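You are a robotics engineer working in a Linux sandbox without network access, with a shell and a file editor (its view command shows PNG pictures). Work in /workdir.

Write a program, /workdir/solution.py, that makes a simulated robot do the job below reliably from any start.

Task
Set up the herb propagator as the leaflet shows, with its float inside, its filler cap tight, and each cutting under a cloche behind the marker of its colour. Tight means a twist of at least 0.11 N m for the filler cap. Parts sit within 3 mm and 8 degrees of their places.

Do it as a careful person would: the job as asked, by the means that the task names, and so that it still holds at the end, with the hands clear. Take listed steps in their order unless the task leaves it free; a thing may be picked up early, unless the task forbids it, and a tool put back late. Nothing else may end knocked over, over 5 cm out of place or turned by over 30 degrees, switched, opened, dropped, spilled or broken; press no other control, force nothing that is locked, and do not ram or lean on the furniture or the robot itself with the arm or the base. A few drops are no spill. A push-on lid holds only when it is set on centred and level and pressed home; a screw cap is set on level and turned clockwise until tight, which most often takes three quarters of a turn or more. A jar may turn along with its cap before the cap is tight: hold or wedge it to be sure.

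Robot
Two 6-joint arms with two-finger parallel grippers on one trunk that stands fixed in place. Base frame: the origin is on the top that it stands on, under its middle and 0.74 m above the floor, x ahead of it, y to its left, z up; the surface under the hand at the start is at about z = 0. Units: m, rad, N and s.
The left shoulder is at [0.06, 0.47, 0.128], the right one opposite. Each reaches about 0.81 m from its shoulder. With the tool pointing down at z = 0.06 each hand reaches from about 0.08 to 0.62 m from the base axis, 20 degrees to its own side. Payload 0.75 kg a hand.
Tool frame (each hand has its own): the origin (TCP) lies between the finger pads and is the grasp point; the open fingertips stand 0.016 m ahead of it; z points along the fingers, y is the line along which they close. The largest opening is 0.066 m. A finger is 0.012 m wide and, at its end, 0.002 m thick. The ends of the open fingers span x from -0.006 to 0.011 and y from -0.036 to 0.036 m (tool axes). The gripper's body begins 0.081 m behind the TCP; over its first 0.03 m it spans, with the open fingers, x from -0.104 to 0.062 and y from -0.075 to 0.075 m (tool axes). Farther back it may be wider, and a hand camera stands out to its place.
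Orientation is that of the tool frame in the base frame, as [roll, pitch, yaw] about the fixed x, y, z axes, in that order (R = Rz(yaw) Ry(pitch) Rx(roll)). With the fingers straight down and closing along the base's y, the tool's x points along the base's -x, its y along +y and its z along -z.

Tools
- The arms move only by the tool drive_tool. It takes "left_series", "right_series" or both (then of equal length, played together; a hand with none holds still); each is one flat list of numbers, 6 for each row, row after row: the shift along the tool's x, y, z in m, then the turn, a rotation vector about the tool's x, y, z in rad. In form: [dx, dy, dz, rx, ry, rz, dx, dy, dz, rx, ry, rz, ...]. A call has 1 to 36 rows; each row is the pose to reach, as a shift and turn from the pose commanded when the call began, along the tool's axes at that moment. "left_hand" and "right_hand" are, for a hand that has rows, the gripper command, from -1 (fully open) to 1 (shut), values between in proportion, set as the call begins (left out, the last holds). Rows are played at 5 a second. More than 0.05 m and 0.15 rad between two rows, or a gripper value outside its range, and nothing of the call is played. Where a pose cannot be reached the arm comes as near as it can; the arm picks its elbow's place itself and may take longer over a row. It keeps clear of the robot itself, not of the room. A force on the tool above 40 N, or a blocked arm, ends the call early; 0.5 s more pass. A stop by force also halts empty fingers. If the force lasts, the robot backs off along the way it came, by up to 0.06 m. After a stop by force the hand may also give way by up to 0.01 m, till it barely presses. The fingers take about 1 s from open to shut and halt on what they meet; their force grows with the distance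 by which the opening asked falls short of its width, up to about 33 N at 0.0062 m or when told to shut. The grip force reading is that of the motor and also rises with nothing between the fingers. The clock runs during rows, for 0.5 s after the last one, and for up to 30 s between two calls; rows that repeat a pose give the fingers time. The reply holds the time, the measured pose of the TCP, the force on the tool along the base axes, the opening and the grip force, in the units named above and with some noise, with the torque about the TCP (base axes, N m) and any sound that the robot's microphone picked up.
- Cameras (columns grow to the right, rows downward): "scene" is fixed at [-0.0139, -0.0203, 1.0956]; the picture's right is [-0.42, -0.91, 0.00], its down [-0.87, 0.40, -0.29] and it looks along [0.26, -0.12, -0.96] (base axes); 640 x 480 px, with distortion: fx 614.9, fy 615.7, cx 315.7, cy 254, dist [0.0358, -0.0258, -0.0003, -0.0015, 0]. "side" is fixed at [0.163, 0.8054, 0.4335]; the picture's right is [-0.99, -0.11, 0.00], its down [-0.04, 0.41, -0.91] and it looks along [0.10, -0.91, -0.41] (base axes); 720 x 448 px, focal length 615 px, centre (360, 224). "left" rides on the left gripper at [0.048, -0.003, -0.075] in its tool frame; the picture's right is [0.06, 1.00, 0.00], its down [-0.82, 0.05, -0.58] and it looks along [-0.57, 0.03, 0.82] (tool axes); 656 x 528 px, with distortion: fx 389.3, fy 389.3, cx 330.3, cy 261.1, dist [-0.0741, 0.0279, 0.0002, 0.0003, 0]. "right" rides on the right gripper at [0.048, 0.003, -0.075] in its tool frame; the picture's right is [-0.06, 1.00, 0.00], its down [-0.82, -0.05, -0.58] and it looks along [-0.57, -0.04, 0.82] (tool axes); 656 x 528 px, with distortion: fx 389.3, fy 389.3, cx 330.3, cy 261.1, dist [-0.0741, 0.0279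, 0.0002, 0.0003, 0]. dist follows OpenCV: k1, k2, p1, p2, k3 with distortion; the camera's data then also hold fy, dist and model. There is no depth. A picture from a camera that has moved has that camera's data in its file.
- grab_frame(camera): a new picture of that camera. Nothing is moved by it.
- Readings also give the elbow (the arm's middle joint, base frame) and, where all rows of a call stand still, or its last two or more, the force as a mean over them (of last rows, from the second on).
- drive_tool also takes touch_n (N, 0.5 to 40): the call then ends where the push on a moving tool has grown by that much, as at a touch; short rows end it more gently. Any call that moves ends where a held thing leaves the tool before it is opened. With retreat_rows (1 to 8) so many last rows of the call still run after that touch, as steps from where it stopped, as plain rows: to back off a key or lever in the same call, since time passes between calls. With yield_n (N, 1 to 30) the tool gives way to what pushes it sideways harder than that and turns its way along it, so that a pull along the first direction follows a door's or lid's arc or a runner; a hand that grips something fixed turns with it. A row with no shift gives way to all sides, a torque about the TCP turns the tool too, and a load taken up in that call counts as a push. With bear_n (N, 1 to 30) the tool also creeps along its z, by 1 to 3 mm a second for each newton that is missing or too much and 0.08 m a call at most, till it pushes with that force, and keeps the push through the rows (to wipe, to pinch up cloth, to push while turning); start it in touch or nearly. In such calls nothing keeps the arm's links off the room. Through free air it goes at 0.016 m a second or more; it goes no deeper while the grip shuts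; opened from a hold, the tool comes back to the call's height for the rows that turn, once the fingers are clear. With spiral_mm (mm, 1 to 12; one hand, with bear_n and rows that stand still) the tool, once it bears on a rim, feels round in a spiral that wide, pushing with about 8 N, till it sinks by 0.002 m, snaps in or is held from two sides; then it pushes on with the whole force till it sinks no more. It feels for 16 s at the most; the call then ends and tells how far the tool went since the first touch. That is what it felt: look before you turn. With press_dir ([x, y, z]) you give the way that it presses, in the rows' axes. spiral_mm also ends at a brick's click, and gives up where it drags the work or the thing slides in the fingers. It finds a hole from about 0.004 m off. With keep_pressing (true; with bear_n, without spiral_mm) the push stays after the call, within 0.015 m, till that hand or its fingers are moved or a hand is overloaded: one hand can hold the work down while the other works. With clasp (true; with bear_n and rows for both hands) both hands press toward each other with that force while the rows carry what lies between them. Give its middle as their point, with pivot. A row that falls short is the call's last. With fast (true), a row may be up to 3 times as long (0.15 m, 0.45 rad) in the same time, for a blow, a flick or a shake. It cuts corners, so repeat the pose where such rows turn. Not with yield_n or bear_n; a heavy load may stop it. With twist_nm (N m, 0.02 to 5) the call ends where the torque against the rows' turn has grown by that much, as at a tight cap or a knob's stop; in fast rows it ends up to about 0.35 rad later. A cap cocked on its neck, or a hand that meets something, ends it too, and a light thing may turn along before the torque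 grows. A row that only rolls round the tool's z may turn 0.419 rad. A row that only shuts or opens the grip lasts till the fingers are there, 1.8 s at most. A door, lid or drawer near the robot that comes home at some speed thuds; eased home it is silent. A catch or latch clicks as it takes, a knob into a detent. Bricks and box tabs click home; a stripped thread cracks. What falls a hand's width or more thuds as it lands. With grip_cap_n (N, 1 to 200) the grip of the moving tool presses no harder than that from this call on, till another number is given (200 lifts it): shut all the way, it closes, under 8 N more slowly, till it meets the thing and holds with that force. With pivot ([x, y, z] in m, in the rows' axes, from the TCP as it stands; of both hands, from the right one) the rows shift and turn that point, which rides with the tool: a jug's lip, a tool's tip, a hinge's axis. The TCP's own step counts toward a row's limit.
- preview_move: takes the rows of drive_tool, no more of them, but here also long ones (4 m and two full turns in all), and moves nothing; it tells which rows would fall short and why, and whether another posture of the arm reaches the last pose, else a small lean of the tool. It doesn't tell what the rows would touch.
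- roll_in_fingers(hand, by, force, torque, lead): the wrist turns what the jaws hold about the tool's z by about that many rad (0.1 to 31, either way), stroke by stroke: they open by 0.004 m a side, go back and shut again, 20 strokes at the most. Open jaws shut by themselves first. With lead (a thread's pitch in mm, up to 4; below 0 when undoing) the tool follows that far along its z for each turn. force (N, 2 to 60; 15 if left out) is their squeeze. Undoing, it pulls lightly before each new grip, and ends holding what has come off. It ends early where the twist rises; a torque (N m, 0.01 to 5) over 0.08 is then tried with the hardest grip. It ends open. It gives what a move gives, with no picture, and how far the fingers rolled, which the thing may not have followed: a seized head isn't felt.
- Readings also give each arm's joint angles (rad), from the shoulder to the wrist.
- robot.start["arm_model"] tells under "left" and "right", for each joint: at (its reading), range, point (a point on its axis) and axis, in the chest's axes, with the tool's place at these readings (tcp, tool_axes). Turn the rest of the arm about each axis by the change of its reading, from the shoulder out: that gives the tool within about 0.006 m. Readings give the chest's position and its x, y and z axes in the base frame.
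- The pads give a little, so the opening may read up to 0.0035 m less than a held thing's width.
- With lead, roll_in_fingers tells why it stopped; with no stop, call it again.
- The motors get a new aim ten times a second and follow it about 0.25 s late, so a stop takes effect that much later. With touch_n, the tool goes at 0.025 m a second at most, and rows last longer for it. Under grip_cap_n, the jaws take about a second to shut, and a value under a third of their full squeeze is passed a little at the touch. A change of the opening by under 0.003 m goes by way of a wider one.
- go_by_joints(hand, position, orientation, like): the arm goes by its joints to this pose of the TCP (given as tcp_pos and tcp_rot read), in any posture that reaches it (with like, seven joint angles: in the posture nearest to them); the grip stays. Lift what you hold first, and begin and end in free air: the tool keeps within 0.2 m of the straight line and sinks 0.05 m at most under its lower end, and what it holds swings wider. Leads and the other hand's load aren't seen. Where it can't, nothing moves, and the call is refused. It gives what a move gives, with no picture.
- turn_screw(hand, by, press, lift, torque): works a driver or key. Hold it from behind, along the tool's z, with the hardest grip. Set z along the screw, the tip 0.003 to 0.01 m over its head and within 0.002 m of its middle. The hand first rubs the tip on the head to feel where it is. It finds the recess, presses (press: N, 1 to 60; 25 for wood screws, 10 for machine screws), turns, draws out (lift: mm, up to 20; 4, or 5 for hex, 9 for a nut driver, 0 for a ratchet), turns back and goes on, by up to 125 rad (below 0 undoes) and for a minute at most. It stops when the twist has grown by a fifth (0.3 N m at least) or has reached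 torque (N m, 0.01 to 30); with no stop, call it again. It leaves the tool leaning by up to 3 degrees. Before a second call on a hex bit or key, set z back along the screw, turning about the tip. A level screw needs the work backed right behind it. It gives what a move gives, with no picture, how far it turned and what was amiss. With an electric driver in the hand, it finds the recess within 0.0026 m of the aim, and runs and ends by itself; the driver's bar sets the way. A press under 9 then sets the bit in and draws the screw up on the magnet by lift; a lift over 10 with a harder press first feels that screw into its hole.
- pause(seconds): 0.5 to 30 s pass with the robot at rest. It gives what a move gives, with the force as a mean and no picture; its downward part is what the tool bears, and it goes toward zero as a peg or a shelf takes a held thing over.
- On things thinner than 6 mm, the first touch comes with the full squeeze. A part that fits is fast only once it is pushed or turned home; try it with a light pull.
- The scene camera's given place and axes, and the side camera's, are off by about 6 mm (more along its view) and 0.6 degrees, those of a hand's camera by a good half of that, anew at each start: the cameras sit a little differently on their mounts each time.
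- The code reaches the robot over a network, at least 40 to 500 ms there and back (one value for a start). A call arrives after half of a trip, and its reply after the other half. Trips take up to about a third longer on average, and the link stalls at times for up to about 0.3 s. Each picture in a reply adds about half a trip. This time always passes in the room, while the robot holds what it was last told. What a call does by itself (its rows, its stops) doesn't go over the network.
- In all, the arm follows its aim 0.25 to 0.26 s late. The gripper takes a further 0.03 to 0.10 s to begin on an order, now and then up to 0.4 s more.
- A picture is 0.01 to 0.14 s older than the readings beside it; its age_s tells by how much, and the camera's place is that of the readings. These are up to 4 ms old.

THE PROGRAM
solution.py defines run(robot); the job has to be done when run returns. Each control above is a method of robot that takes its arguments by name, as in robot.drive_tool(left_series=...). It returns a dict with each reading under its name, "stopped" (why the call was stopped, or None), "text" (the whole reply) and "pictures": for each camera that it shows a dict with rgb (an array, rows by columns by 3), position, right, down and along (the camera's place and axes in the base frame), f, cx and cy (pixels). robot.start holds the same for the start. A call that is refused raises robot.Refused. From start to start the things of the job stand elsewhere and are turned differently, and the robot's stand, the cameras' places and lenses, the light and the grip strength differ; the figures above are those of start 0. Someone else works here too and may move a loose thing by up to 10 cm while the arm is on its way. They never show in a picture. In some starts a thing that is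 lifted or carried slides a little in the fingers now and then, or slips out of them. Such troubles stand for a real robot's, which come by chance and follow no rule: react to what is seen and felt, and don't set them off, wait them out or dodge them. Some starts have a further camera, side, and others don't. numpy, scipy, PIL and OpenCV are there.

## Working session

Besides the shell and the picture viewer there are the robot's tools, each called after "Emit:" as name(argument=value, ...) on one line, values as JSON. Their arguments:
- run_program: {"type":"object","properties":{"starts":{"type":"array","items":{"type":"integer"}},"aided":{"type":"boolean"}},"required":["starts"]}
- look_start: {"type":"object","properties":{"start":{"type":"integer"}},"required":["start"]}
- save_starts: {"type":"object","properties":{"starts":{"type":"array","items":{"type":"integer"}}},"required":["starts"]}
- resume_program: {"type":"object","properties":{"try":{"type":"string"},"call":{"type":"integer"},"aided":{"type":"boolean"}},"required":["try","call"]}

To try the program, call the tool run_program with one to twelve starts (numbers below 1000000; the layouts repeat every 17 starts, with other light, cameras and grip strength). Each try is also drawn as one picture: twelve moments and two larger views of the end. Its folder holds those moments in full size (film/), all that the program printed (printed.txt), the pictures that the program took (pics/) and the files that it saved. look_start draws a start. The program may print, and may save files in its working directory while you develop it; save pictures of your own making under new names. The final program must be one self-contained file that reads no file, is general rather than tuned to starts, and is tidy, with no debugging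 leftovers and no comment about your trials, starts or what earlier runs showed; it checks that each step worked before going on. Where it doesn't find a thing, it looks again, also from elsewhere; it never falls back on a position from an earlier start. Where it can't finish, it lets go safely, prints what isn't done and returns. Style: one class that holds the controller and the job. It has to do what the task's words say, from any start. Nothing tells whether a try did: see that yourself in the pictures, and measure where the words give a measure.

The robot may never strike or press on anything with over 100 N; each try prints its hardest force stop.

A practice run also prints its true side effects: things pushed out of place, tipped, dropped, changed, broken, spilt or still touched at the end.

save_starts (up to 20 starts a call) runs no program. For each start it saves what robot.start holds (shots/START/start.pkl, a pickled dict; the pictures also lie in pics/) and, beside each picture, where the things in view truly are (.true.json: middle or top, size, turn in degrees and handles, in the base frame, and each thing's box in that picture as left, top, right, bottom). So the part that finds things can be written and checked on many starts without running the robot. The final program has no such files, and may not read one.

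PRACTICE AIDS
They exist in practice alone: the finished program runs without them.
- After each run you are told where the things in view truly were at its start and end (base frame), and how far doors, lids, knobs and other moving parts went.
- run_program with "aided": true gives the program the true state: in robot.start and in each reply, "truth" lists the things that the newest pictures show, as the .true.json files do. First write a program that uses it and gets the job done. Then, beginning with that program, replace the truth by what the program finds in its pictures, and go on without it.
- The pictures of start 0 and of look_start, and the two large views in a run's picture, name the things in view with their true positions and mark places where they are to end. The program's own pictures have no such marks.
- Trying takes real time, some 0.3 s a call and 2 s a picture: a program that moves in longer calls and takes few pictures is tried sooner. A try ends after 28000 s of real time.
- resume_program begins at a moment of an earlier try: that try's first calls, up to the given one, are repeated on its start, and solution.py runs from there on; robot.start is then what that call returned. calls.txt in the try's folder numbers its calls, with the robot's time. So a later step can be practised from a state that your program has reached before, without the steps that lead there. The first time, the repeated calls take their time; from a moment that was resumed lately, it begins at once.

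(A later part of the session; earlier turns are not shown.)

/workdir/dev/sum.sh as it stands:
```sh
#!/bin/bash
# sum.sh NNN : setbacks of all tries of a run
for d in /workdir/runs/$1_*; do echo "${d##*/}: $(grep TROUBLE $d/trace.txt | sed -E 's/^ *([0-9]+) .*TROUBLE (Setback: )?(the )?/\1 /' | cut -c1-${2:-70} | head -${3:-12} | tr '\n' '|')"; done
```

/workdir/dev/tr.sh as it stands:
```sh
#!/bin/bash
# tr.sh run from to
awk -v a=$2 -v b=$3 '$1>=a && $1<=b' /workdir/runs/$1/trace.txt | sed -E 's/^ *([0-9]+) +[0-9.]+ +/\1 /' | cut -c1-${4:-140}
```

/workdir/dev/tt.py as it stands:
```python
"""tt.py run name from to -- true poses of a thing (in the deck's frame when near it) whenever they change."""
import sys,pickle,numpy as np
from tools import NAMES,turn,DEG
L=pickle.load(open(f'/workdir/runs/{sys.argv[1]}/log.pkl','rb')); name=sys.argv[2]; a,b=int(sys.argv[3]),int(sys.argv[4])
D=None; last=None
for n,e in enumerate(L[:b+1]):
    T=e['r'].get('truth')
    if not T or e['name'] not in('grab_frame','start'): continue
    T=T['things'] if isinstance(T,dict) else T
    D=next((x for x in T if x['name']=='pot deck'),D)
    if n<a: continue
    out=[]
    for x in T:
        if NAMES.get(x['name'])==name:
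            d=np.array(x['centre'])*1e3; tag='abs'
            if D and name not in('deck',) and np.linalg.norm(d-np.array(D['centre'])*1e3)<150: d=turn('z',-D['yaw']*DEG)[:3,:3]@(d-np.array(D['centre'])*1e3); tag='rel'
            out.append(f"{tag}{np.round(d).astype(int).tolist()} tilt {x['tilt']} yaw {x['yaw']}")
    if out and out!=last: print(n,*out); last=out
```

Emit:
run_program(starts=[5,56,64,32,65,80,67,44], aided=true)

```text
start 5: the program ran to its end; ended at 1386 s after 946 calls; force stops 0; side effects: none; picture: runs/025_start5/film.png
truly, at the start (base frame, m): stoneware trough middle [0.199, 0.042, 0.031], turned 47.0 degrees; level float middle [0.229, 0.407, 0.048], turned -89.0 degrees; pot deck middle [0.406, 0.326, 0.034], turned -89.0 degrees; net pot middle [0.534, -0.386, 0.021], turned -135.0 degrees; basil cutting middle [0.335, -0.32, 0.047], turned -90.0 degrees; basil marker middle [0.245, -0.24, 0.034], turned -90.0 degrees; cloche middle [0.276, 0.332, 0.051], turned -108.0 degrees; net pot middle [0.114, -0.189, 0.024], turned 43.0 degrees; sage cutting middle [0.335, -0.16, 0.047], turned -90.0 degrees; sage marker middle [0.245, -0.315, 0.034], turned -90.0 degrees; cloche middle [0.222, 0.242, 0.051], turned -89.0 degrees; net pot middle [0.527, -0.282, 0.021], turned 50.0 degrees; oregano cutting middle [0.266, -0.257, 0.026], turned -43.0 degrees; oregano marker middle [0.245, -0.165, 0.034], turned -90.0 degrees; cloche middle [0.31, 0.249, 0.051], turned -89.0 degrees; filler cap middle [0.289, 0.408, 0.016], turned -89.0 degrees
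truly, at the end (base frame, m): stoneware trough middle [0.199, 0.041, 0.031], turned 47.0 degrees; level float middle [0.248, 0.048, 0.046], turned -137.0 degrees; pot deck middle [0.199, 0.04, 0.072], turned 47.0 degrees; net pot middle [0.237, 0.109, 0.056], turned -136.0 degrees; basil cutting middle [0.135, -0.001, 0.091], turned -42.0 degrees; basil marker middle [0.176, -0.041, 0.094], turned 47.0 degrees; cloche middle [0.235, 0.11, 0.111], turned 164.0 degrees; net pot middle [0.134, -0.001, 0.056], turned 94.0 degrees; sage cutting middle [0.186, 0.053, 0.091], turned -62.0 degrees; sage marker middle [0.228, 0.014, 0.094], turned 47.0 degrees; cloche middle [0.134, 0.0, 0.111], turned -117.0 degrees; net pot middle [0.186, 0.053, 0.056], turned 112.0 degrees; oregano cutting middle [0.237, 0.109, 0.091], turned -68.0 degrees; oregano marker middle [0.279, 0.068, 0.094], turned -133.0 degrees; cloche middle [0.185, 0.054, 0.111], turned -113.0 degrees; filler cap middle [0.198, -0.01, 0.085], turned -56.0 degrees
The propagator is set up.
GRADE red marker 1.6/6, cloche 2.5/0
time 1385 calls 946 cpu 241

start 56: the program ran to its end; ended at 2110 s after 1181 calls; force stops 0; side effects: none; picture: runs/025_start56/film.png
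truly, at the start (base frame, m): stoneware trough middle [0.199, 0.042, 0.031], turned 47.0 degrees; level float middle [0.229, 0.407, 0.048], turned -89.0 degrees; pot deck middle [0.406, 0.326, 0.034], turned -89.0 degrees; net pot middle [0.534, -0.386, 0.021], turned -135.0 degrees; basil cutting middle [0.335, -0.32, 0.047], turned -90.0 degrees; basil marker middle [0.245, -0.24, 0.034], turned -90.0 degrees; cloche middle [0.276, 0.332, 0.051], turned -108.0 degrees; net pot middle [0.114, -0.189, 0.024], turned 43.0 degrees; sage cutting middle [0.335, -0.16, 0.047], turned -90.0 degrees; sage marker middle [0.245, -0.315, 0.034], turned -90.0 degrees; cloche middle [0.222, 0.242, 0.051], turned -89.0 degrees; net pot middle [0.527, -0.282, 0.021], turned 50.0 degrees; oregano cutting middle [0.266, -0.257, 0.026], turned -43.0 degrees; oregano marker middle [0.245, -0.165, 0.034], turned -90.0 degrees; cloche middle [0.31, 0.249, 0.051], turned -89.0 degrees; filler cap middle [0.289, 0.408, 0.016], turned -89.0 degrees
truly, at the end (base frame, m): stoneware trough middle [0.2, 0.042, 0.031], turned 47.0 degrees; level float middle [0.248, 0.049, 0.046], turned -138.0 degrees; pot deck middle [0.199, 0.041, 0.072], turned 47.0 degrees; net pot middle [0.236, 0.109, 0.056], turned -66.0 degrees; basil cutting middle [0.133, -0.001, 0.091], turned -40.0 degrees; basil marker middle [0.175, -0.04, 0.094], turned 47.0 degrees; cloche middle [0.236, 0.109, 0.111], turned -135.0 degrees; net pot middle [0.134, 0.0, 0.056], turned -32.0 degrees; sage cutting middle [0.186, 0.054, 0.091], turned -59.0 degrees; sage marker middle [0.229, 0.014, 0.094], turned 46.0 degrees; cloche middle [0.134, 0.0, 0.111], turned -106.0 degrees; net pot middle [0.185, 0.054, 0.056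], turned 25.0 degrees; oregano cutting middle [0.236, 0.108, 0.091], turned 58.0 degrees; oregano marker middle [0.28, 0.068, 0.094], turned 47.0 degrees; cloche middle [0.185, 0.055, 0.111], turned -128.0 degrees; filler cap middle [0.198, -0.009, 0.085], turned -69.0 degrees
The propagator is set up.
GRADE red marker 2.4/5
time 2109 calls 1181 cpu 415

start 64: the program ran to its end; ended at 1082 s after 775 calls; force stops 0; side effects: none; picture: runs/025_start64/film.png
truly, at the start (base frame, m): stoneware trough middle [0.217, 0.078, 0.031], turned 167.0 degrees; level float middle [0.235, 0.415, 0.048], turned -90.0 degrees; pot deck middle [0.41, 0.33, 0.034], turned -90.0 degrees; net pot middle [0.395, -0.416, 0.024], turned 101.0 degrees; basil cutting middle [0.335, -0.32, 0.047], turned -90.0 degrees; basil marker middle [0.245, -0.24, 0.034], turned -90.0 degrees; cloche middle [0.265, 0.342, 0.051], turned -90.0 degrees; net pot middle [0.441, -0.044, 0.021], turned -141.0 degrees; sage cutting middle [0.335, -0.16, 0.047], turned -90.0 degrees; sage marker middle [0.245, -0.315, 0.034], turned -90.0 degrees; cloche middle [0.225, 0.25, 0.051], turned -90.0 degrees; net pot middle [0.485, -0.418, 0.021], turned 15.0 degrees; oregano cutting middle [0.335, -0.24, 0.047], turned -90.0 degrees; oregano marker middle [0.245, -0.165, 0.034], turned -90.0 degrees; cloche middle [0.313, 0.255, 0.051], turned -90.0 degrees; filler cap middle [0.295, 0.415, 0.016], turned -90.0 degrees
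truly, at the end (base frame, m): stoneware trough middle [0.218, 0.078, 0.031], turned 166.0 degrees; level float middle [0.188, 0.116, 0.046], turned -141.0 degrees; pot deck middle [0.218, 0.077, 0.072], turned 166.0 degrees; net pot middle [0.286, 0.041, 0.056], turned 158.0 degrees; basil cutting middle [0.287, 0.041, 0.091], turned -89.0 degrees; basil marker middle [0.301, 0.099, 0.094], turned 166.0 degrees; cloche middle [0.286, 0.039, 0.111], turned -112.0 degrees; net pot middle [0.141, 0.076, 0.056], turned 161.0 degrees; sage cutting middle [0.214, 0.057, 0.091], turned -102.0 degrees; sage marker middle [0.228, 0.116, 0.094], turned 166.0 degrees; cloche middle [0.214, 0.058, 0.111], turned -105.0 degrees; net pot middle [0.215, 0.058, 0.056], turned 110.0 degrees; oregano cutting middle [0.141, 0.077, 0.091], turned -111.0 degrees; oregano marker middle [0.155, 0.136, 0.094], turned 166.0 degrees; cloche middle [0.141, 0.076, 0.111], turned -135.0 degrees; filler cap middle [0.263, 0.101, 0.085], turned -180.0 degrees
The propagator is set up.
GRADE yellow marker 2.0/5
time 1082 calls 775 cpu 146

start 32: the program ran to its end; ended at 1348 s after 855 calls; force stops 0; side effects: none; picture: runs/025_start32/film.png
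truly, at the start (base frame, m): stoneware trough middle [0.26, -0.007, 0.031], turned 117.0 degrees; level float middle [0.227, 0.368, 0.048], turned -91.0 degrees; pot deck middle [0.401, 0.281, 0.034], turned -91.0 degrees; net pot middle [0.117, -0.297, 0.024], turned 83.0 degrees; basil cutting middle [0.341, -0.463, 0.018], turned 135.0 degrees; basil marker middle [0.245, -0.29, 0.034], turned -90.0 degrees; cloche middle [0.256, 0.295, 0.051], turned -91.0 degrees; net pot middle [0.14, -0.189, 0.021], turned 100.0 degrees; sage cutting middle [0.335, -0.21, 0.047], turned -90.0 degrees; sage marker middle [0.245, -0.365, 0.034], turned -90.0 degrees; cloche middle [0.215, 0.203, 0.051], turned -91.0 degrees; net pot middle [0.506, -0.312, 0.024], turned -52.0 degrees; oregano cutting middle [0.335, -0.29, 0.047], turned -90.0 degrees; oregano marker middle [0.245, -0.215, 0.034], turned -90.0 degrees; cloche middle [0.303, 0.207, 0.051], turned -91.0 degrees; filler cap middle [0.287, 0.367, 0.016], turned -91.0 degrees
truly, at the end (base frame, m): stoneware trough middle [0.261, -0.006, 0.031], turned 117.0 degrees; level float middle [0.27, 0.041, 0.046], turned -126.0 degrees; pot deck middle [0.261, -0.007, 0.072], turned 117.0 degrees; net pot middle [0.278, -0.082, 0.056], turned 48.0 degrees; basil cutting middle [0.278, -0.082, 0.091], turned -11.0 degrees; basil marker middle [0.332, -0.055, 0.094], turned -63.0 degrees; cloche middle [0.244, -0.016, 0.111], turned -121.0 degrees; net pot middle [0.244, -0.015, 0.056], turned -24.0 degrees; sage cutting middle [0.243, -0.015, 0.091], turned -75.0 degrees; sage marker middle [0.297, 0.012, 0.094], turned 117.0 degrees; cloche middle [0.21, 0.052, 0.111], turned -108.0 degrees; net pot middle [0.21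, 0.051, 0.056], turned 9.0 degrees; oregano cutting middle [0.211, 0.051, 0.091], turned -163.0 degrees; oregano marker middle [0.263, 0.078, 0.094], turned 117.0 degrees; cloche middle [0.278, -0.081, 0.111], turned -84.0 degrees; filler cap middle [0.308, -0.025, 0.085], turned -97.0 degrees
The propagator is set up.
GRADE red marker 1.5/6
time 1347 calls 855 cpu 247

start 65: the program ran to its end; ended at 1270 s after 758 calls; force stops 0; side effects: none; picture: runs/025_start65/film.png
truly, at the start (base frame, m): stoneware trough middle [0.181, 0.048, 0.031], turned 92.0 degrees; level float middle [0.22, 0.41, 0.048], turned -88.0 degrees; pot deck middle [0.397, 0.33, 0.034], turned -88.0 degrees; net pot middle [0.562, -0.326, 0.024], turned -71.0 degrees; basil cutting middle [0.326, -0.307, 0.047], turned -92.0 degrees; basil marker middle [0.24, -0.224, 0.034], turned -92.0 degrees; cloche middle [0.252, 0.338, 0.051], turned -88.0 degrees; net pot middle [0.115, -0.235, 0.024], turned 40.0 degrees; sage cutting middle [0.332, -0.148, 0.047], turned -92.0 degrees; sage marker middle [0.237, -0.299, 0.034], turned -92.0 degrees; cloche middle [0.214, 0.244, 0.051], turned -88.0 degrees; net pot middle [0.438, -0.256, 0.032], turned 163.0 degrees; oregano cutting middle [0.329, -0.227, 0.047], turned -92.0 degrees; oregano marker middle [0.242, -0.149, 0.034], turned -92.0 degrees; cloche middle [0.302, 0.252, 0.051], turned -88.0 degrees; filler cap middle [0.298, 0.403, 0.016], turned -11.0 degrees
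truly, at the end (base frame, m): stoneware trough middle [0.181, 0.048, 0.031], turned 92.0 degrees; level float middle [0.21, 0.086, 0.046], turned -135.0 degrees; pot deck middle [0.18, 0.048, 0.072], turned 92.0 degrees; net pot middle [0.159, 0.123, 0.056], turned -30.0 degrees; basil cutting middle [0.164, -0.028, 0.091], turned -59.0 degrees; basil marker middle [0.224, -0.025, 0.094], turned 92.0 degrees; cloche middle [0.162, 0.049, 0.111], turned -125.0 degrees; net pot middle [0.164, -0.028, 0.056], turned 12.0 degrees; sage cutting middle [0.162, 0.048, 0.091], turned -56.0 degrees; sage marker middle [0.219, 0.049, 0.094], turned 92.0 degrees; cloche middle [0.164, -0.028, 0.111], turned -107.0 degrees; net pot middle [0.162, 0.048, 0.056], turned -87.0 degrees; oregano cutting middle [0.16, 0.123, 0.091], turned 166.0 degrees; oregano marker middle [0.219, 0.125, 0.094], turned 91.0 degrees; cloche middle [0.159, 0.122, 0.111], turned -113.0 degrees; filler cap middle [0.216, 0.012, 0.085], turned 51.0 degrees
The propagator is set up.
GRADE all within 2 mm
time 1270 calls 758 cpu 171

start 80: the program ran to its end; ended at 1207 s after 844 calls; force stops 0; side effects: none; picture: runs/025_start80/film.png
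truly, at the start (base frame, m): stoneware trough middle [0.257, -0.004, 0.031], turned -91.0 degrees; level float middle [0.235, 0.365, 0.048], turned -90.0 degrees; pot deck middle [0.41, 0.28, 0.034], turned -90.0 degrees; net pot middle [0.139, -0.239, 0.021], turned -49.0 degrees; basil cutting middle [0.335, -0.37, 0.047], turned -91.0 degrees; basil marker middle [0.245, -0.29, 0.034], turned -90.0 degrees; cloche middle [0.265, 0.292, 0.051], turned -90.0 degrees; net pot middle [0.093, -0.327, 0.024], turned -14.0 degrees; sage cutting middle [0.335, -0.21, 0.047], turned -90.0 degrees; sage marker middle [0.245, -0.365, 0.034], turned -90.0 degrees; cloche middle [0.225, 0.2, 0.051], turned -90.0 degrees; net pot middle [0.436, 0.068, 0.024], turned 20.0 degrees; oregano cutting middle [0.369, -0.348, 0.026], turned 35.0 degrees; oregano marker middle [0.245, -0.215, 0.034], turned -90.0 degrees; cloche middle [0.313, 0.205, 0.051], turned -90.0 degrees; filler cap middle [0.295, 0.365, 0.016], turned -90.0 degrees
truly, at the end (base frame, m): stoneware trough middle [0.257, -0.004, 0.031], turned -91.0 degrees; level float middle [0.227, -0.04, 0.046], turned -141.0 degrees; pot deck middle [0.256, -0.004, 0.072], turned -90.0 degrees; net pot middle [0.276, -0.078, 0.056], turned -52.0 degrees; basil cutting middle [0.277, 0.071, 0.091], turned 68.0 degrees; basil marker middle [0.217, 0.071, 0.094], turned -90.0 degrees; cloche middle [0.275, 0.072, 0.111], turned -114.0 degrees; net pot middle [0.276, -0.004, 0.056], turned -131.0 degrees; sage cutting middle [0.275, -0.005, 0.091], turned -73.0 degrees; sage marker middle [0.218, -0.004, 0.094], turned -90.0 degrees; cloche middle [0.277, -0.003, 0.111], turned -99.0 degrees; net pot middle [0.276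, 0.071, 0.056], turned 88.0 degrees; oregano cutting middle [0.275, -0.077, 0.091], turned -102.0 degrees; oregano marker middle [0.216, -0.078, 0.094], turned -91.0 degrees; cloche middle [0.275, -0.077, 0.111], turned -140.0 degrees; filler cap middle [0.223, 0.034, 0.085], turned -13.0 degrees
The propagator is set up.
GRADE red cutting 2.0/0, cloche 2.2/0, blue marker 2.0/6
time 1207 calls 844 cpu 245

start 67: the program ran to its end; ended at 1248 s after 808 calls; force stops 0; side effects: none; picture: runs/025_start67/film.png
truly, at the start (base frame, m): stoneware trough middle [0.265, 0.021, 0.031], turned -165.0 degrees; level float middle [0.23, 0.411, 0.048], turned -91.0 degrees; pot deck middle [0.404, 0.322, 0.034], turned -91.0 degrees; net pot middle [0.448, -0.156, 0.032], turned 98.0 degrees; basil cutting middle [0.335, -0.32, 0.047], turned -90.0 degrees; basil marker middle [0.245, -0.24, 0.034], turned -90.0 degrees; cloche middle [0.259, 0.337, 0.051], turned -91.0 degrees; net pot middle [0.142, -0.287, 0.021], turned -94.0 degrees; sage cutting middle [0.335, -0.16, 0.047], turned -90.0 degrees; sage marker middle [0.245, -0.315, 0.034], turned -90.0 degrees; cloche middle [0.217, 0.246, 0.051], turned -91.0 degrees; net pot middle [0.534, -0.238, 0.021], turned 46.0 degrees; oregano cutting middle [0.335, -0.239, 0.047], turned -90.0 degrees; oregano marker middle [0.245, -0.165, 0.034], turned -90.0 degrees; cloche middle [0.305, 0.249, 0.051], turned -91.0 degrees; filler cap middle [0.29, 0.41, 0.016], turned -91.0 degrees
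truly, at the end (base frame, m): stoneware trough middle [0.266, 0.019, 0.031], turned -166.0 degrees; level float middle [0.223, 0.039, 0.046], turned -145.0 degrees; pot deck middle [0.266, 0.019, 0.072], turned -165.0 degrees; net pot middle [0.345, 0.019, 0.056], turned 165.0 degrees; basil cutting middle [0.344, 0.019, 0.091], turned -69.0 degrees; basil marker middle [0.33, 0.075, 0.094], turned -166.0 degrees; cloche middle [0.271, 0.001, 0.111], turned -128.0 degrees; net pot middle [0.272, 0.0, 0.056], turned 160.0 degrees; sage cutting middle [0.271, 0.0, 0.091], turned -85.0 degrees; sage marker middle [0.257, 0.056, 0.094], turned -165.0 degrees; cloche middle [0.344, 0.019, 0.111], turned -91.0 degrees; net pot middle [0.199, -0.019, 0.056], turned 53.0 degrees; oregano cutting middle [0.199, -0.018, 0.091], turned -67.0 degrees; oregano marker middle [0.184, 0.038, 0.094], turned -166.0 degrees; cloche middle [0.199, -0.019, 0.111], turned -126.0 degrees; filler cap middle [0.294, 0.061, 0.085], turned -174.0 degrees
The propagator is set up.
GRADE red marker 2.8/4, blue marker 2.1/5
time 1247 calls 808 cpu 146

start 44: the program ran to its end; ended at 1076 s after 807 calls; force stops 0; side effects: none; picture: runs/025_start44/film.png
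truly, at the start (base frame, m): stoneware trough middle [0.276, 0.022, 0.031], turned 177.0 degrees; level float middle [0.163, 0.347, 0.048], turned -84.0 degrees; pot deck middle [0.346, 0.28, 0.034], turned -84.0 degrees; net pot middle [0.2, -0.096, 0.024], turned 99.0 degrees; basil cutting middle [0.285, -0.37, 0.047], turned -90.0 degrees; basil marker middle [0.195, -0.29, 0.034], turned -90.0 degrees; cloche middle [0.2, 0.277, 0.051], turned -84.0 degrees; net pot middle [0.366, -0.101, 0.024], turned -42.0 degrees; sage cutting middle [0.285, -0.21, 0.047], turned -90.0 degrees; sage marker middle [0.195, -0.365, 0.034], turned -90.0 degrees; cloche middle [0.17, 0.182, 0.051], turned -84.0 degrees; net pot middle [0.088, -0.308, 0.021], turned -105.0 degrees; oregano cutting middle [0.285, -0.29, 0.047], turned -90.0 degrees; oregano marker middle [0.195, -0.215, 0.034], turned -90.0 degrees; cloche middle [0.257, 0.195, 0.051], turned -84.0 degrees; filler cap middle [0.223, 0.353, 0.016], turned -84.0 degrees
truly, at the end (base frame, m): stoneware trough middle [0.276, 0.022, 0.031], turned 177.0 degrees; level float middle [0.241, 0.055, 0.046], turned -106.0 degrees; pot deck middle [0.277, 0.021, 0.072], turned 177.0 degrees; net pot middle [0.351, -0.003, 0.056], turned 128.0 degrees; basil cutting middle [0.351, -0.002, 0.091], turned 65.0 degrees; basil marker middle [0.355, 0.057, 0.094], turned 177.0 degrees; cloche middle [0.201, 0.007, 0.111], turned -93.0 degrees; net pot middle [0.277, 0.001, 0.056], turned -86.0 degrees; sage cutting middle [0.276, 0.002, 0.091], turned -85.0 degrees; sage marker middle [0.28, 0.061, 0.094], turned 177.0 degrees; cloche middle [0.351, -0.004, 0.111], turned -66.0 degrees; net pot middle [0.201, 0.006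, 0.056], turned 64.0 degrees; oregano cutting middle [0.201, 0.007, 0.091], turned -99.0 degrees; oregano marker middle [0.204, 0.066, 0.094], turned 176.0 degrees; cloche middle [0.276, 0.002, 0.111], turned -102.0 degrees; filler cap middle [0.316, 0.053, 0.085], turned -11.0 degrees
The propagator is set up.
GRADE cloche 2.1/0
time 1075 calls 807 cpu 220
```

```bash
cd /workdir/dev; ./sum.sh 022 50 14
```

```text
022_*: grep: /workdir/runs/022_*/trace.txt: No such file or directory
```

```bash
cd /workdir/dev && ./sum.sh 025 44 22; grep -h "PLAN.*marker" ../runs/025_start{5,32,56}/trace.txt | cut -c1-80; grep -c "look#" ../runs/025_*/trace.txt
```

```text
025_start32: 156 left arm's move was cut short (stopped i|272 pot isn't where it was.|332 right arm's move was cut short (stopped |720 red marker isn't where it was.|854 The propagator is set up.|
025_start44: 707 red marker doesn't go into its place.|727 red marker doesn't go into its place.|744 red marker doesn't go into its place.|765 red marker doesn't go into its place.|806 The propagator is set up.|
025_start5: 604 yellow cutting doesn't sit right.|771 cloche doesn't go into its place.|945 The propagator is set up.|
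025_start56: 292 pot doesn't go into its place.|342 right arm's move was cut short (stopped |453 pot doesn't go into its place.|466 pot doesn't go into its place.|487 pot doesn't go into its place.|501 pot doesn't go into its place.|523 pot doesn't go into its place.|543 pot doesn't go into its place.|563 pot doesn't go into its place.|601 pot isn't where it was.|608 pot isn't where it was.|683 pot doesn't go into its place.|1120 yellow marker isn't where it was.|1126 yellow marker isn't where it was.|1180 The propagator is set up.|
025_start64: 774 The propagator is set up.|
025_start65: 757 The propagator is set up.|
025_start67: 807 The propagator is set up.|
025_start80: 445 red cutting doesn't go into its place.|843 The propagator is set up.|
 815 1180.9  PLAN blue marker right (1, -10, 1) 0.5 seat [239 -318 33]
 855 1244.7  PLAN red marker right (1, -10, 1) 0.6 seat [237 -245 32]
 888 1292.9  PLAN yellow marker right (1, 30, 0) 1.0 seat [239 -170 34]
 716 1071.2  PLAN red marker right (1, 0, 0) 0.8 seat [249 -290 34]
 734 1117.4  PLAN blue marker right (1, 0, 0) 1.5 seat [250 -365 35]
 767 1172.3  PLAN yellow marker right (1, 20, 1) 1.8 seat [249 -215 35]
 806 1241.1  PLAN red marker right (1, 0, 0) 2.2 seat [248 -290 34]
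1039 1823.0  PLAN blue marker right (1, -10, 1) 0.5 seat [244 -312 37]
1073 1881.9  PLAN red marker right (1, -10, 1) 0.6 seat [241 -235 36]
1113 1950.0  PLAN yellow marker right (1, 30, 0) 0.9 seat [242 -163 37]
1123 1975.7  PLAN yellow marker right (1, 40, 1) 2.4 seat [251 -163 38]
1128 1990.9  PLAN yellow marker right (1, 30, 0) 2.5 seat [242 -163 37]
../runs/025_start32/trace.txt:202
../runs/025_start44/trace.txt:169
../runs/025_start5/trace.txt:207
../runs/025_start56/trace.txt:248
../runs/025_start64/trace.txt:155
../runs/025_start65/trace.txt:160
../runs/025_start67/trace.txt:175
../runs/025_start80/trace.txt:182
```

```bash
cd /workdir/dev && grep -h "cut short" ../runs/025_*/trace.txt ../runs/021_start15/trace.txt | cut -c1-150; ./tr.sh 025_start56 270 293 120 | grep -v "step r\|SNAP"; python tt.py 025_start56 pot 280 296 | cut -c1-150;  ./tr.sh 025_start56 425 467 120 | grep -v "SNAP" | tail -32
```

```text
 156  300.5  TROUBLE Setback: the left arm's move was cut short (stopped in row 8 (left hand): the held thing left the tool).
 332  574.1  TROUBLE Setback: the right arm's move was cut short (stopped in row 10 (right hand): the held thing left the tool).
 342  690.8  TROUBLE Setback: the right arm's move was cut short (stopped in row 1 (right hand): the held thing left the tool).
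  95  147.4  TROUBLE Setback: the left arm's move was cut short (stopped in row 8 (left hand): the held thing left the tool).
270 look#69 right  deck:0.96/s7/e0.58 chg[-0.5 0.1 -0.4] tilt0.8 ERR[-0.2 7.0 7.4]1
271 travel r [109 -185 113] w59.1
273 look#70 right  deck:0.70/s9/e0.33X deck:0.76/s3/e0.31 pot:1.00/s6/e1.00 chg[1.9 3.9 6.0] tilt0.2 ERR[-2.1 8.7 5.7]0
277 look#71 right  deck:0.70/s0/e0.13X pot:0.98/s0/e1.00 chg[-0.1 -0.0 -0.1] tilt0.2 ERR[-2.2 8.7 5.7]0
282 advance left -0.3
283 fingers 0.0 -> 46.5 g17
285 look#72 right  deck:0.69/s1/e0.14X pot:1.00/s0/e0.76 chg[-0.1 0.3 0.0] tilt0.4 ERR[-2.4 8.4 6.1]0
286 travel r [133 -6 139] w46.7
288 look#73 right  deck:0.78/s3/e0.19 pot:0.78/s2/e0.78 chg[0.1 -0.1 -0.3] tilt0.6 ERR[-1.2 6.6 8.7]-3
290 look#74 right  deck:1.00/s0/e0.14 pot:0.71/s1/e0.78 chg[0.1 -0.1 -0.2] tilt0.2 ERR[-1.4 7.3 8.0]-3
291 advance left 44.6
292 look#75 right  deck:0.88/s0/e0.14 pot:0.98/s1/e0.78 chg[-0.2 -0.1 0.1] tilt1.2 ERR[-0.6 6.5 7.3]-1
292 TROUBLE Setback: the pot doesn't go into its place.
285 abs[534, -386, 21] tilt 78 yaw -135.0 abs[114, -189, 52] tilt 0 yaw 42.0 abs[527, -282, 21] tilt 77 yaw 50.0
288 abs[534, -386, 21] tilt 78 yaw -135.0 rel[-82, 11, 31] tilt 4 yaw 96.0 abs[527, -282, 21] tilt 77 yaw 50.0
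290 abs[534, -386, 21] tilt 78 yaw -135.0 rel[-83, 10, 20] tilt 3 yaw 95.0 abs[527, -282, 21] tilt 77 yaw 50.0
292 abs[534, -386, 21] tilt 78 yaw -135.0 rel[-82, 11, 20] tilt 2 yaw 96.0 abs[527, -282, 21] tilt 77 yaw 50.0
436 look#103 right  pot:1.00/s1/e1.00 chg[0.1 0.0 0.2] tilt77.7 ERR[-2.5 4.1 3.3]-0
437 step r z48.1 miss [-0.4 -0.3 -0.4] 0.3 F [0.0 -0.1 2.1] w58.7 g0
438 step r z45.2 miss [-0.5 0.6 -0.6] 0.2 F [0.4 -0.6 1.3] w58.7 g0
439 step r z41.9 miss [-0.5 0.3 -0.6] 0.2 F [0.3 0.6 0.2] w58.7 g0
440 step r z39.5 miss [0.5 0.3 0.1] 0.3 F [-2.2 0.9 0.4] w58.7 g0
441 step r z36.5 miss [-0.0 0.3 0.1] 0.3 F [-0.3 0.0 1.8] w58.7 g0
441 advance left -0.1
442 fingers 0.0 -> 46.8 g16
443 step r z63.7 miss [0.1 -0.9 -1.5] 0.3 F [0.5 -0.4 -1.6] w47.8 g0
444 look#104 right  pot:0.38/s2/e0.83X pot:0.32/s3/e0.90X pot:0.33/s1/e0.88X pot:0.37/s4/e0.90X pot:0.39/s6/e0.87X pot:0
445 travel r [230 112 150] w46.7
447 look#105 right  deck:0.80/s0/e0.29 pot:0.20/s0/e0.81X pot:0.29/s3/e0.87X pot:0.33/s3/e0.85X pot:0.29/s3/e0.84X pot:0
448 step r z130.5 miss [-0.3 -0.3 -2.3] 0.3 F [-1.8 1.2 8.2] w46.7 g16
449 step r z130.6 miss [0.1 -0.1 -2.1] 0.1 F [0.5 3.3 0.9] w46.7 g16
450 look#106 right  deck:0.90/s2/e0.31 pot:0.23/s0/e0.81X pot:0.32/s2/e0.87X pot:0.33/s2/e0.87X pot:0.33/s7/e0.87X pot:0
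451 step r z130.5 miss [-0.2 0.2 4.5] 0.2 F [-0.6 5.9 2.3] w46.7 g16
452 step r z130.2 miss [-0.1 0.3 4.1] 0.7 F [-1.5 -0.8 7.1] w46.7 g16
452 advance left 40.0
453 look#107 right  deck:0.90/s1/e0.30 pot:0.20/s0/e0.81X pot:0.24/s1/e0.85X pot:0.33/s1/e0.84X pot:0.33/s7/e0.86X pot:0
453 TROUBLE Setback: the pot doesn't go into its place.
456 step r z185.0 miss [-0.3 -0.7 1.0] 0.2 F [-1.4 -5.7 -1.8] w46.7 g16
456 PLAN pot right HELD 1.4 seat [237 114 156]
458 travel r [236 108 147] w46.7
460 look#108 right  deck:0.79/s2/e0.26 pot:0.27/s3/e0.81X pot:0.29/s2/e0.87X pot:0.23/s2/e0.74X pot:0.27/s3/e0.87X pot:0
461 step r z130.2 miss [-0.5 -0.4 -2.4] 0.4 F [0.0 -0.2 1.9] w46.7 g16
462 step r z131.8 miss [0.1 0.3 -0.8] 0.2 F [0.4 -0.1 -1.9] w46.7 g16
463 look#109 right  deck:0.74/s1/e0.28 pot:0.30/s3/e0.81X pot:0.21/s3/e0.90X pot:0.23/s4/e0.90X pot:0.44/s6/e0.86X pot:0
464 step r z130.6 miss [-0.4 0.8 3.2] 0.2 F [0.2 -0.7 3.2] w46.7 g16
465 step r z130.0 miss [-0.1 2.2 3.9] 0.9 F [-0.3 -1.6 10.5] w46.7 g16
465 advance left 39.9
466 look#110 right  deck:0.75/s2/e0.24 pot:0.30/s3/e0.81X pot:0.29/s2/e0.85X pot:0.37/s8/e0.90X pot:0.39/s3/e0.86X pot:0
466 TROUBLE Setback: the pot doesn't go into its place.
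```

```bash
cd /workdir && ls . src dev runs | head -120 && cat build.sh && wc -l src/* && cat solution.py
```

```text
.:
build.sh
dev
pics
runs
shots
solution.py
src
start0
tmp

dev:
__pycache__
base0.py
ed.py
geo.py
kin.py
logged.py
m1.py
m10.py
m2.py
m3.py
m4.py
m5.py
m6.py
m7.py
m8.py
m9.py
mklooks.py
mont.py
pic.py
probe_body.py
prog.py
rp.py
servo.py
sol_trial.py
sum.sh
t_body.py
t_cal.py
t_detect.py
t_fit.py
t_looks.py
t_ov.py
t_plan.py
t_rails.py
t_rec.py
t_rim.py
t_rim2.py
t_scene.py
t_search.py
t_servo.py
t_servo2.py
t_servo3.py
t_servo4.py
t_servo5.py
t_survey.py
tools.py
tr.sh
trial.py
tt.py
util.py

runs:
002_start1
003_start0
004_start0
004_start6
005_start0
006_start0
006_start5
006_start9
007_start0
009_start0
010_start1
010_start10
010_start11
010_start12
010_start13
010_start15
010_start16
010_start2
010_start3
010_start5
010_start7
010_start8
011_start1
012_start1
013_start1
014_start1
015_start1
016_start1
016_start4
016_start9
017_start1
018_start0
018_start10
018_start11
018_start16
018_start2
018_start3
018_start7
018_start8
019_start1
020_start11
020_start2
021_start0
021_start1
021_start12
021_start13
021_start15
021_start3
021_start5
021_start7
021_start8
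025_start32
025_start44
025_start5
025_start56
025_start64
#!/bin/bash
cd /workdir && cat src/?_*.py > dev/prog.py
  273 src/a_geometry.py
  172 src/b_models.py
  334 src/c_vision.py
   67 src/d_reach.py
  252 src/e_filter.py
  177 src/f_motion.py
  115 src/g_plan.py
  362 src/h_job.py
 1752 total
import sys; sys.path.insert(0,'/workdir/dev')
from trial import *
def run(robot):
    trial(robot)
```

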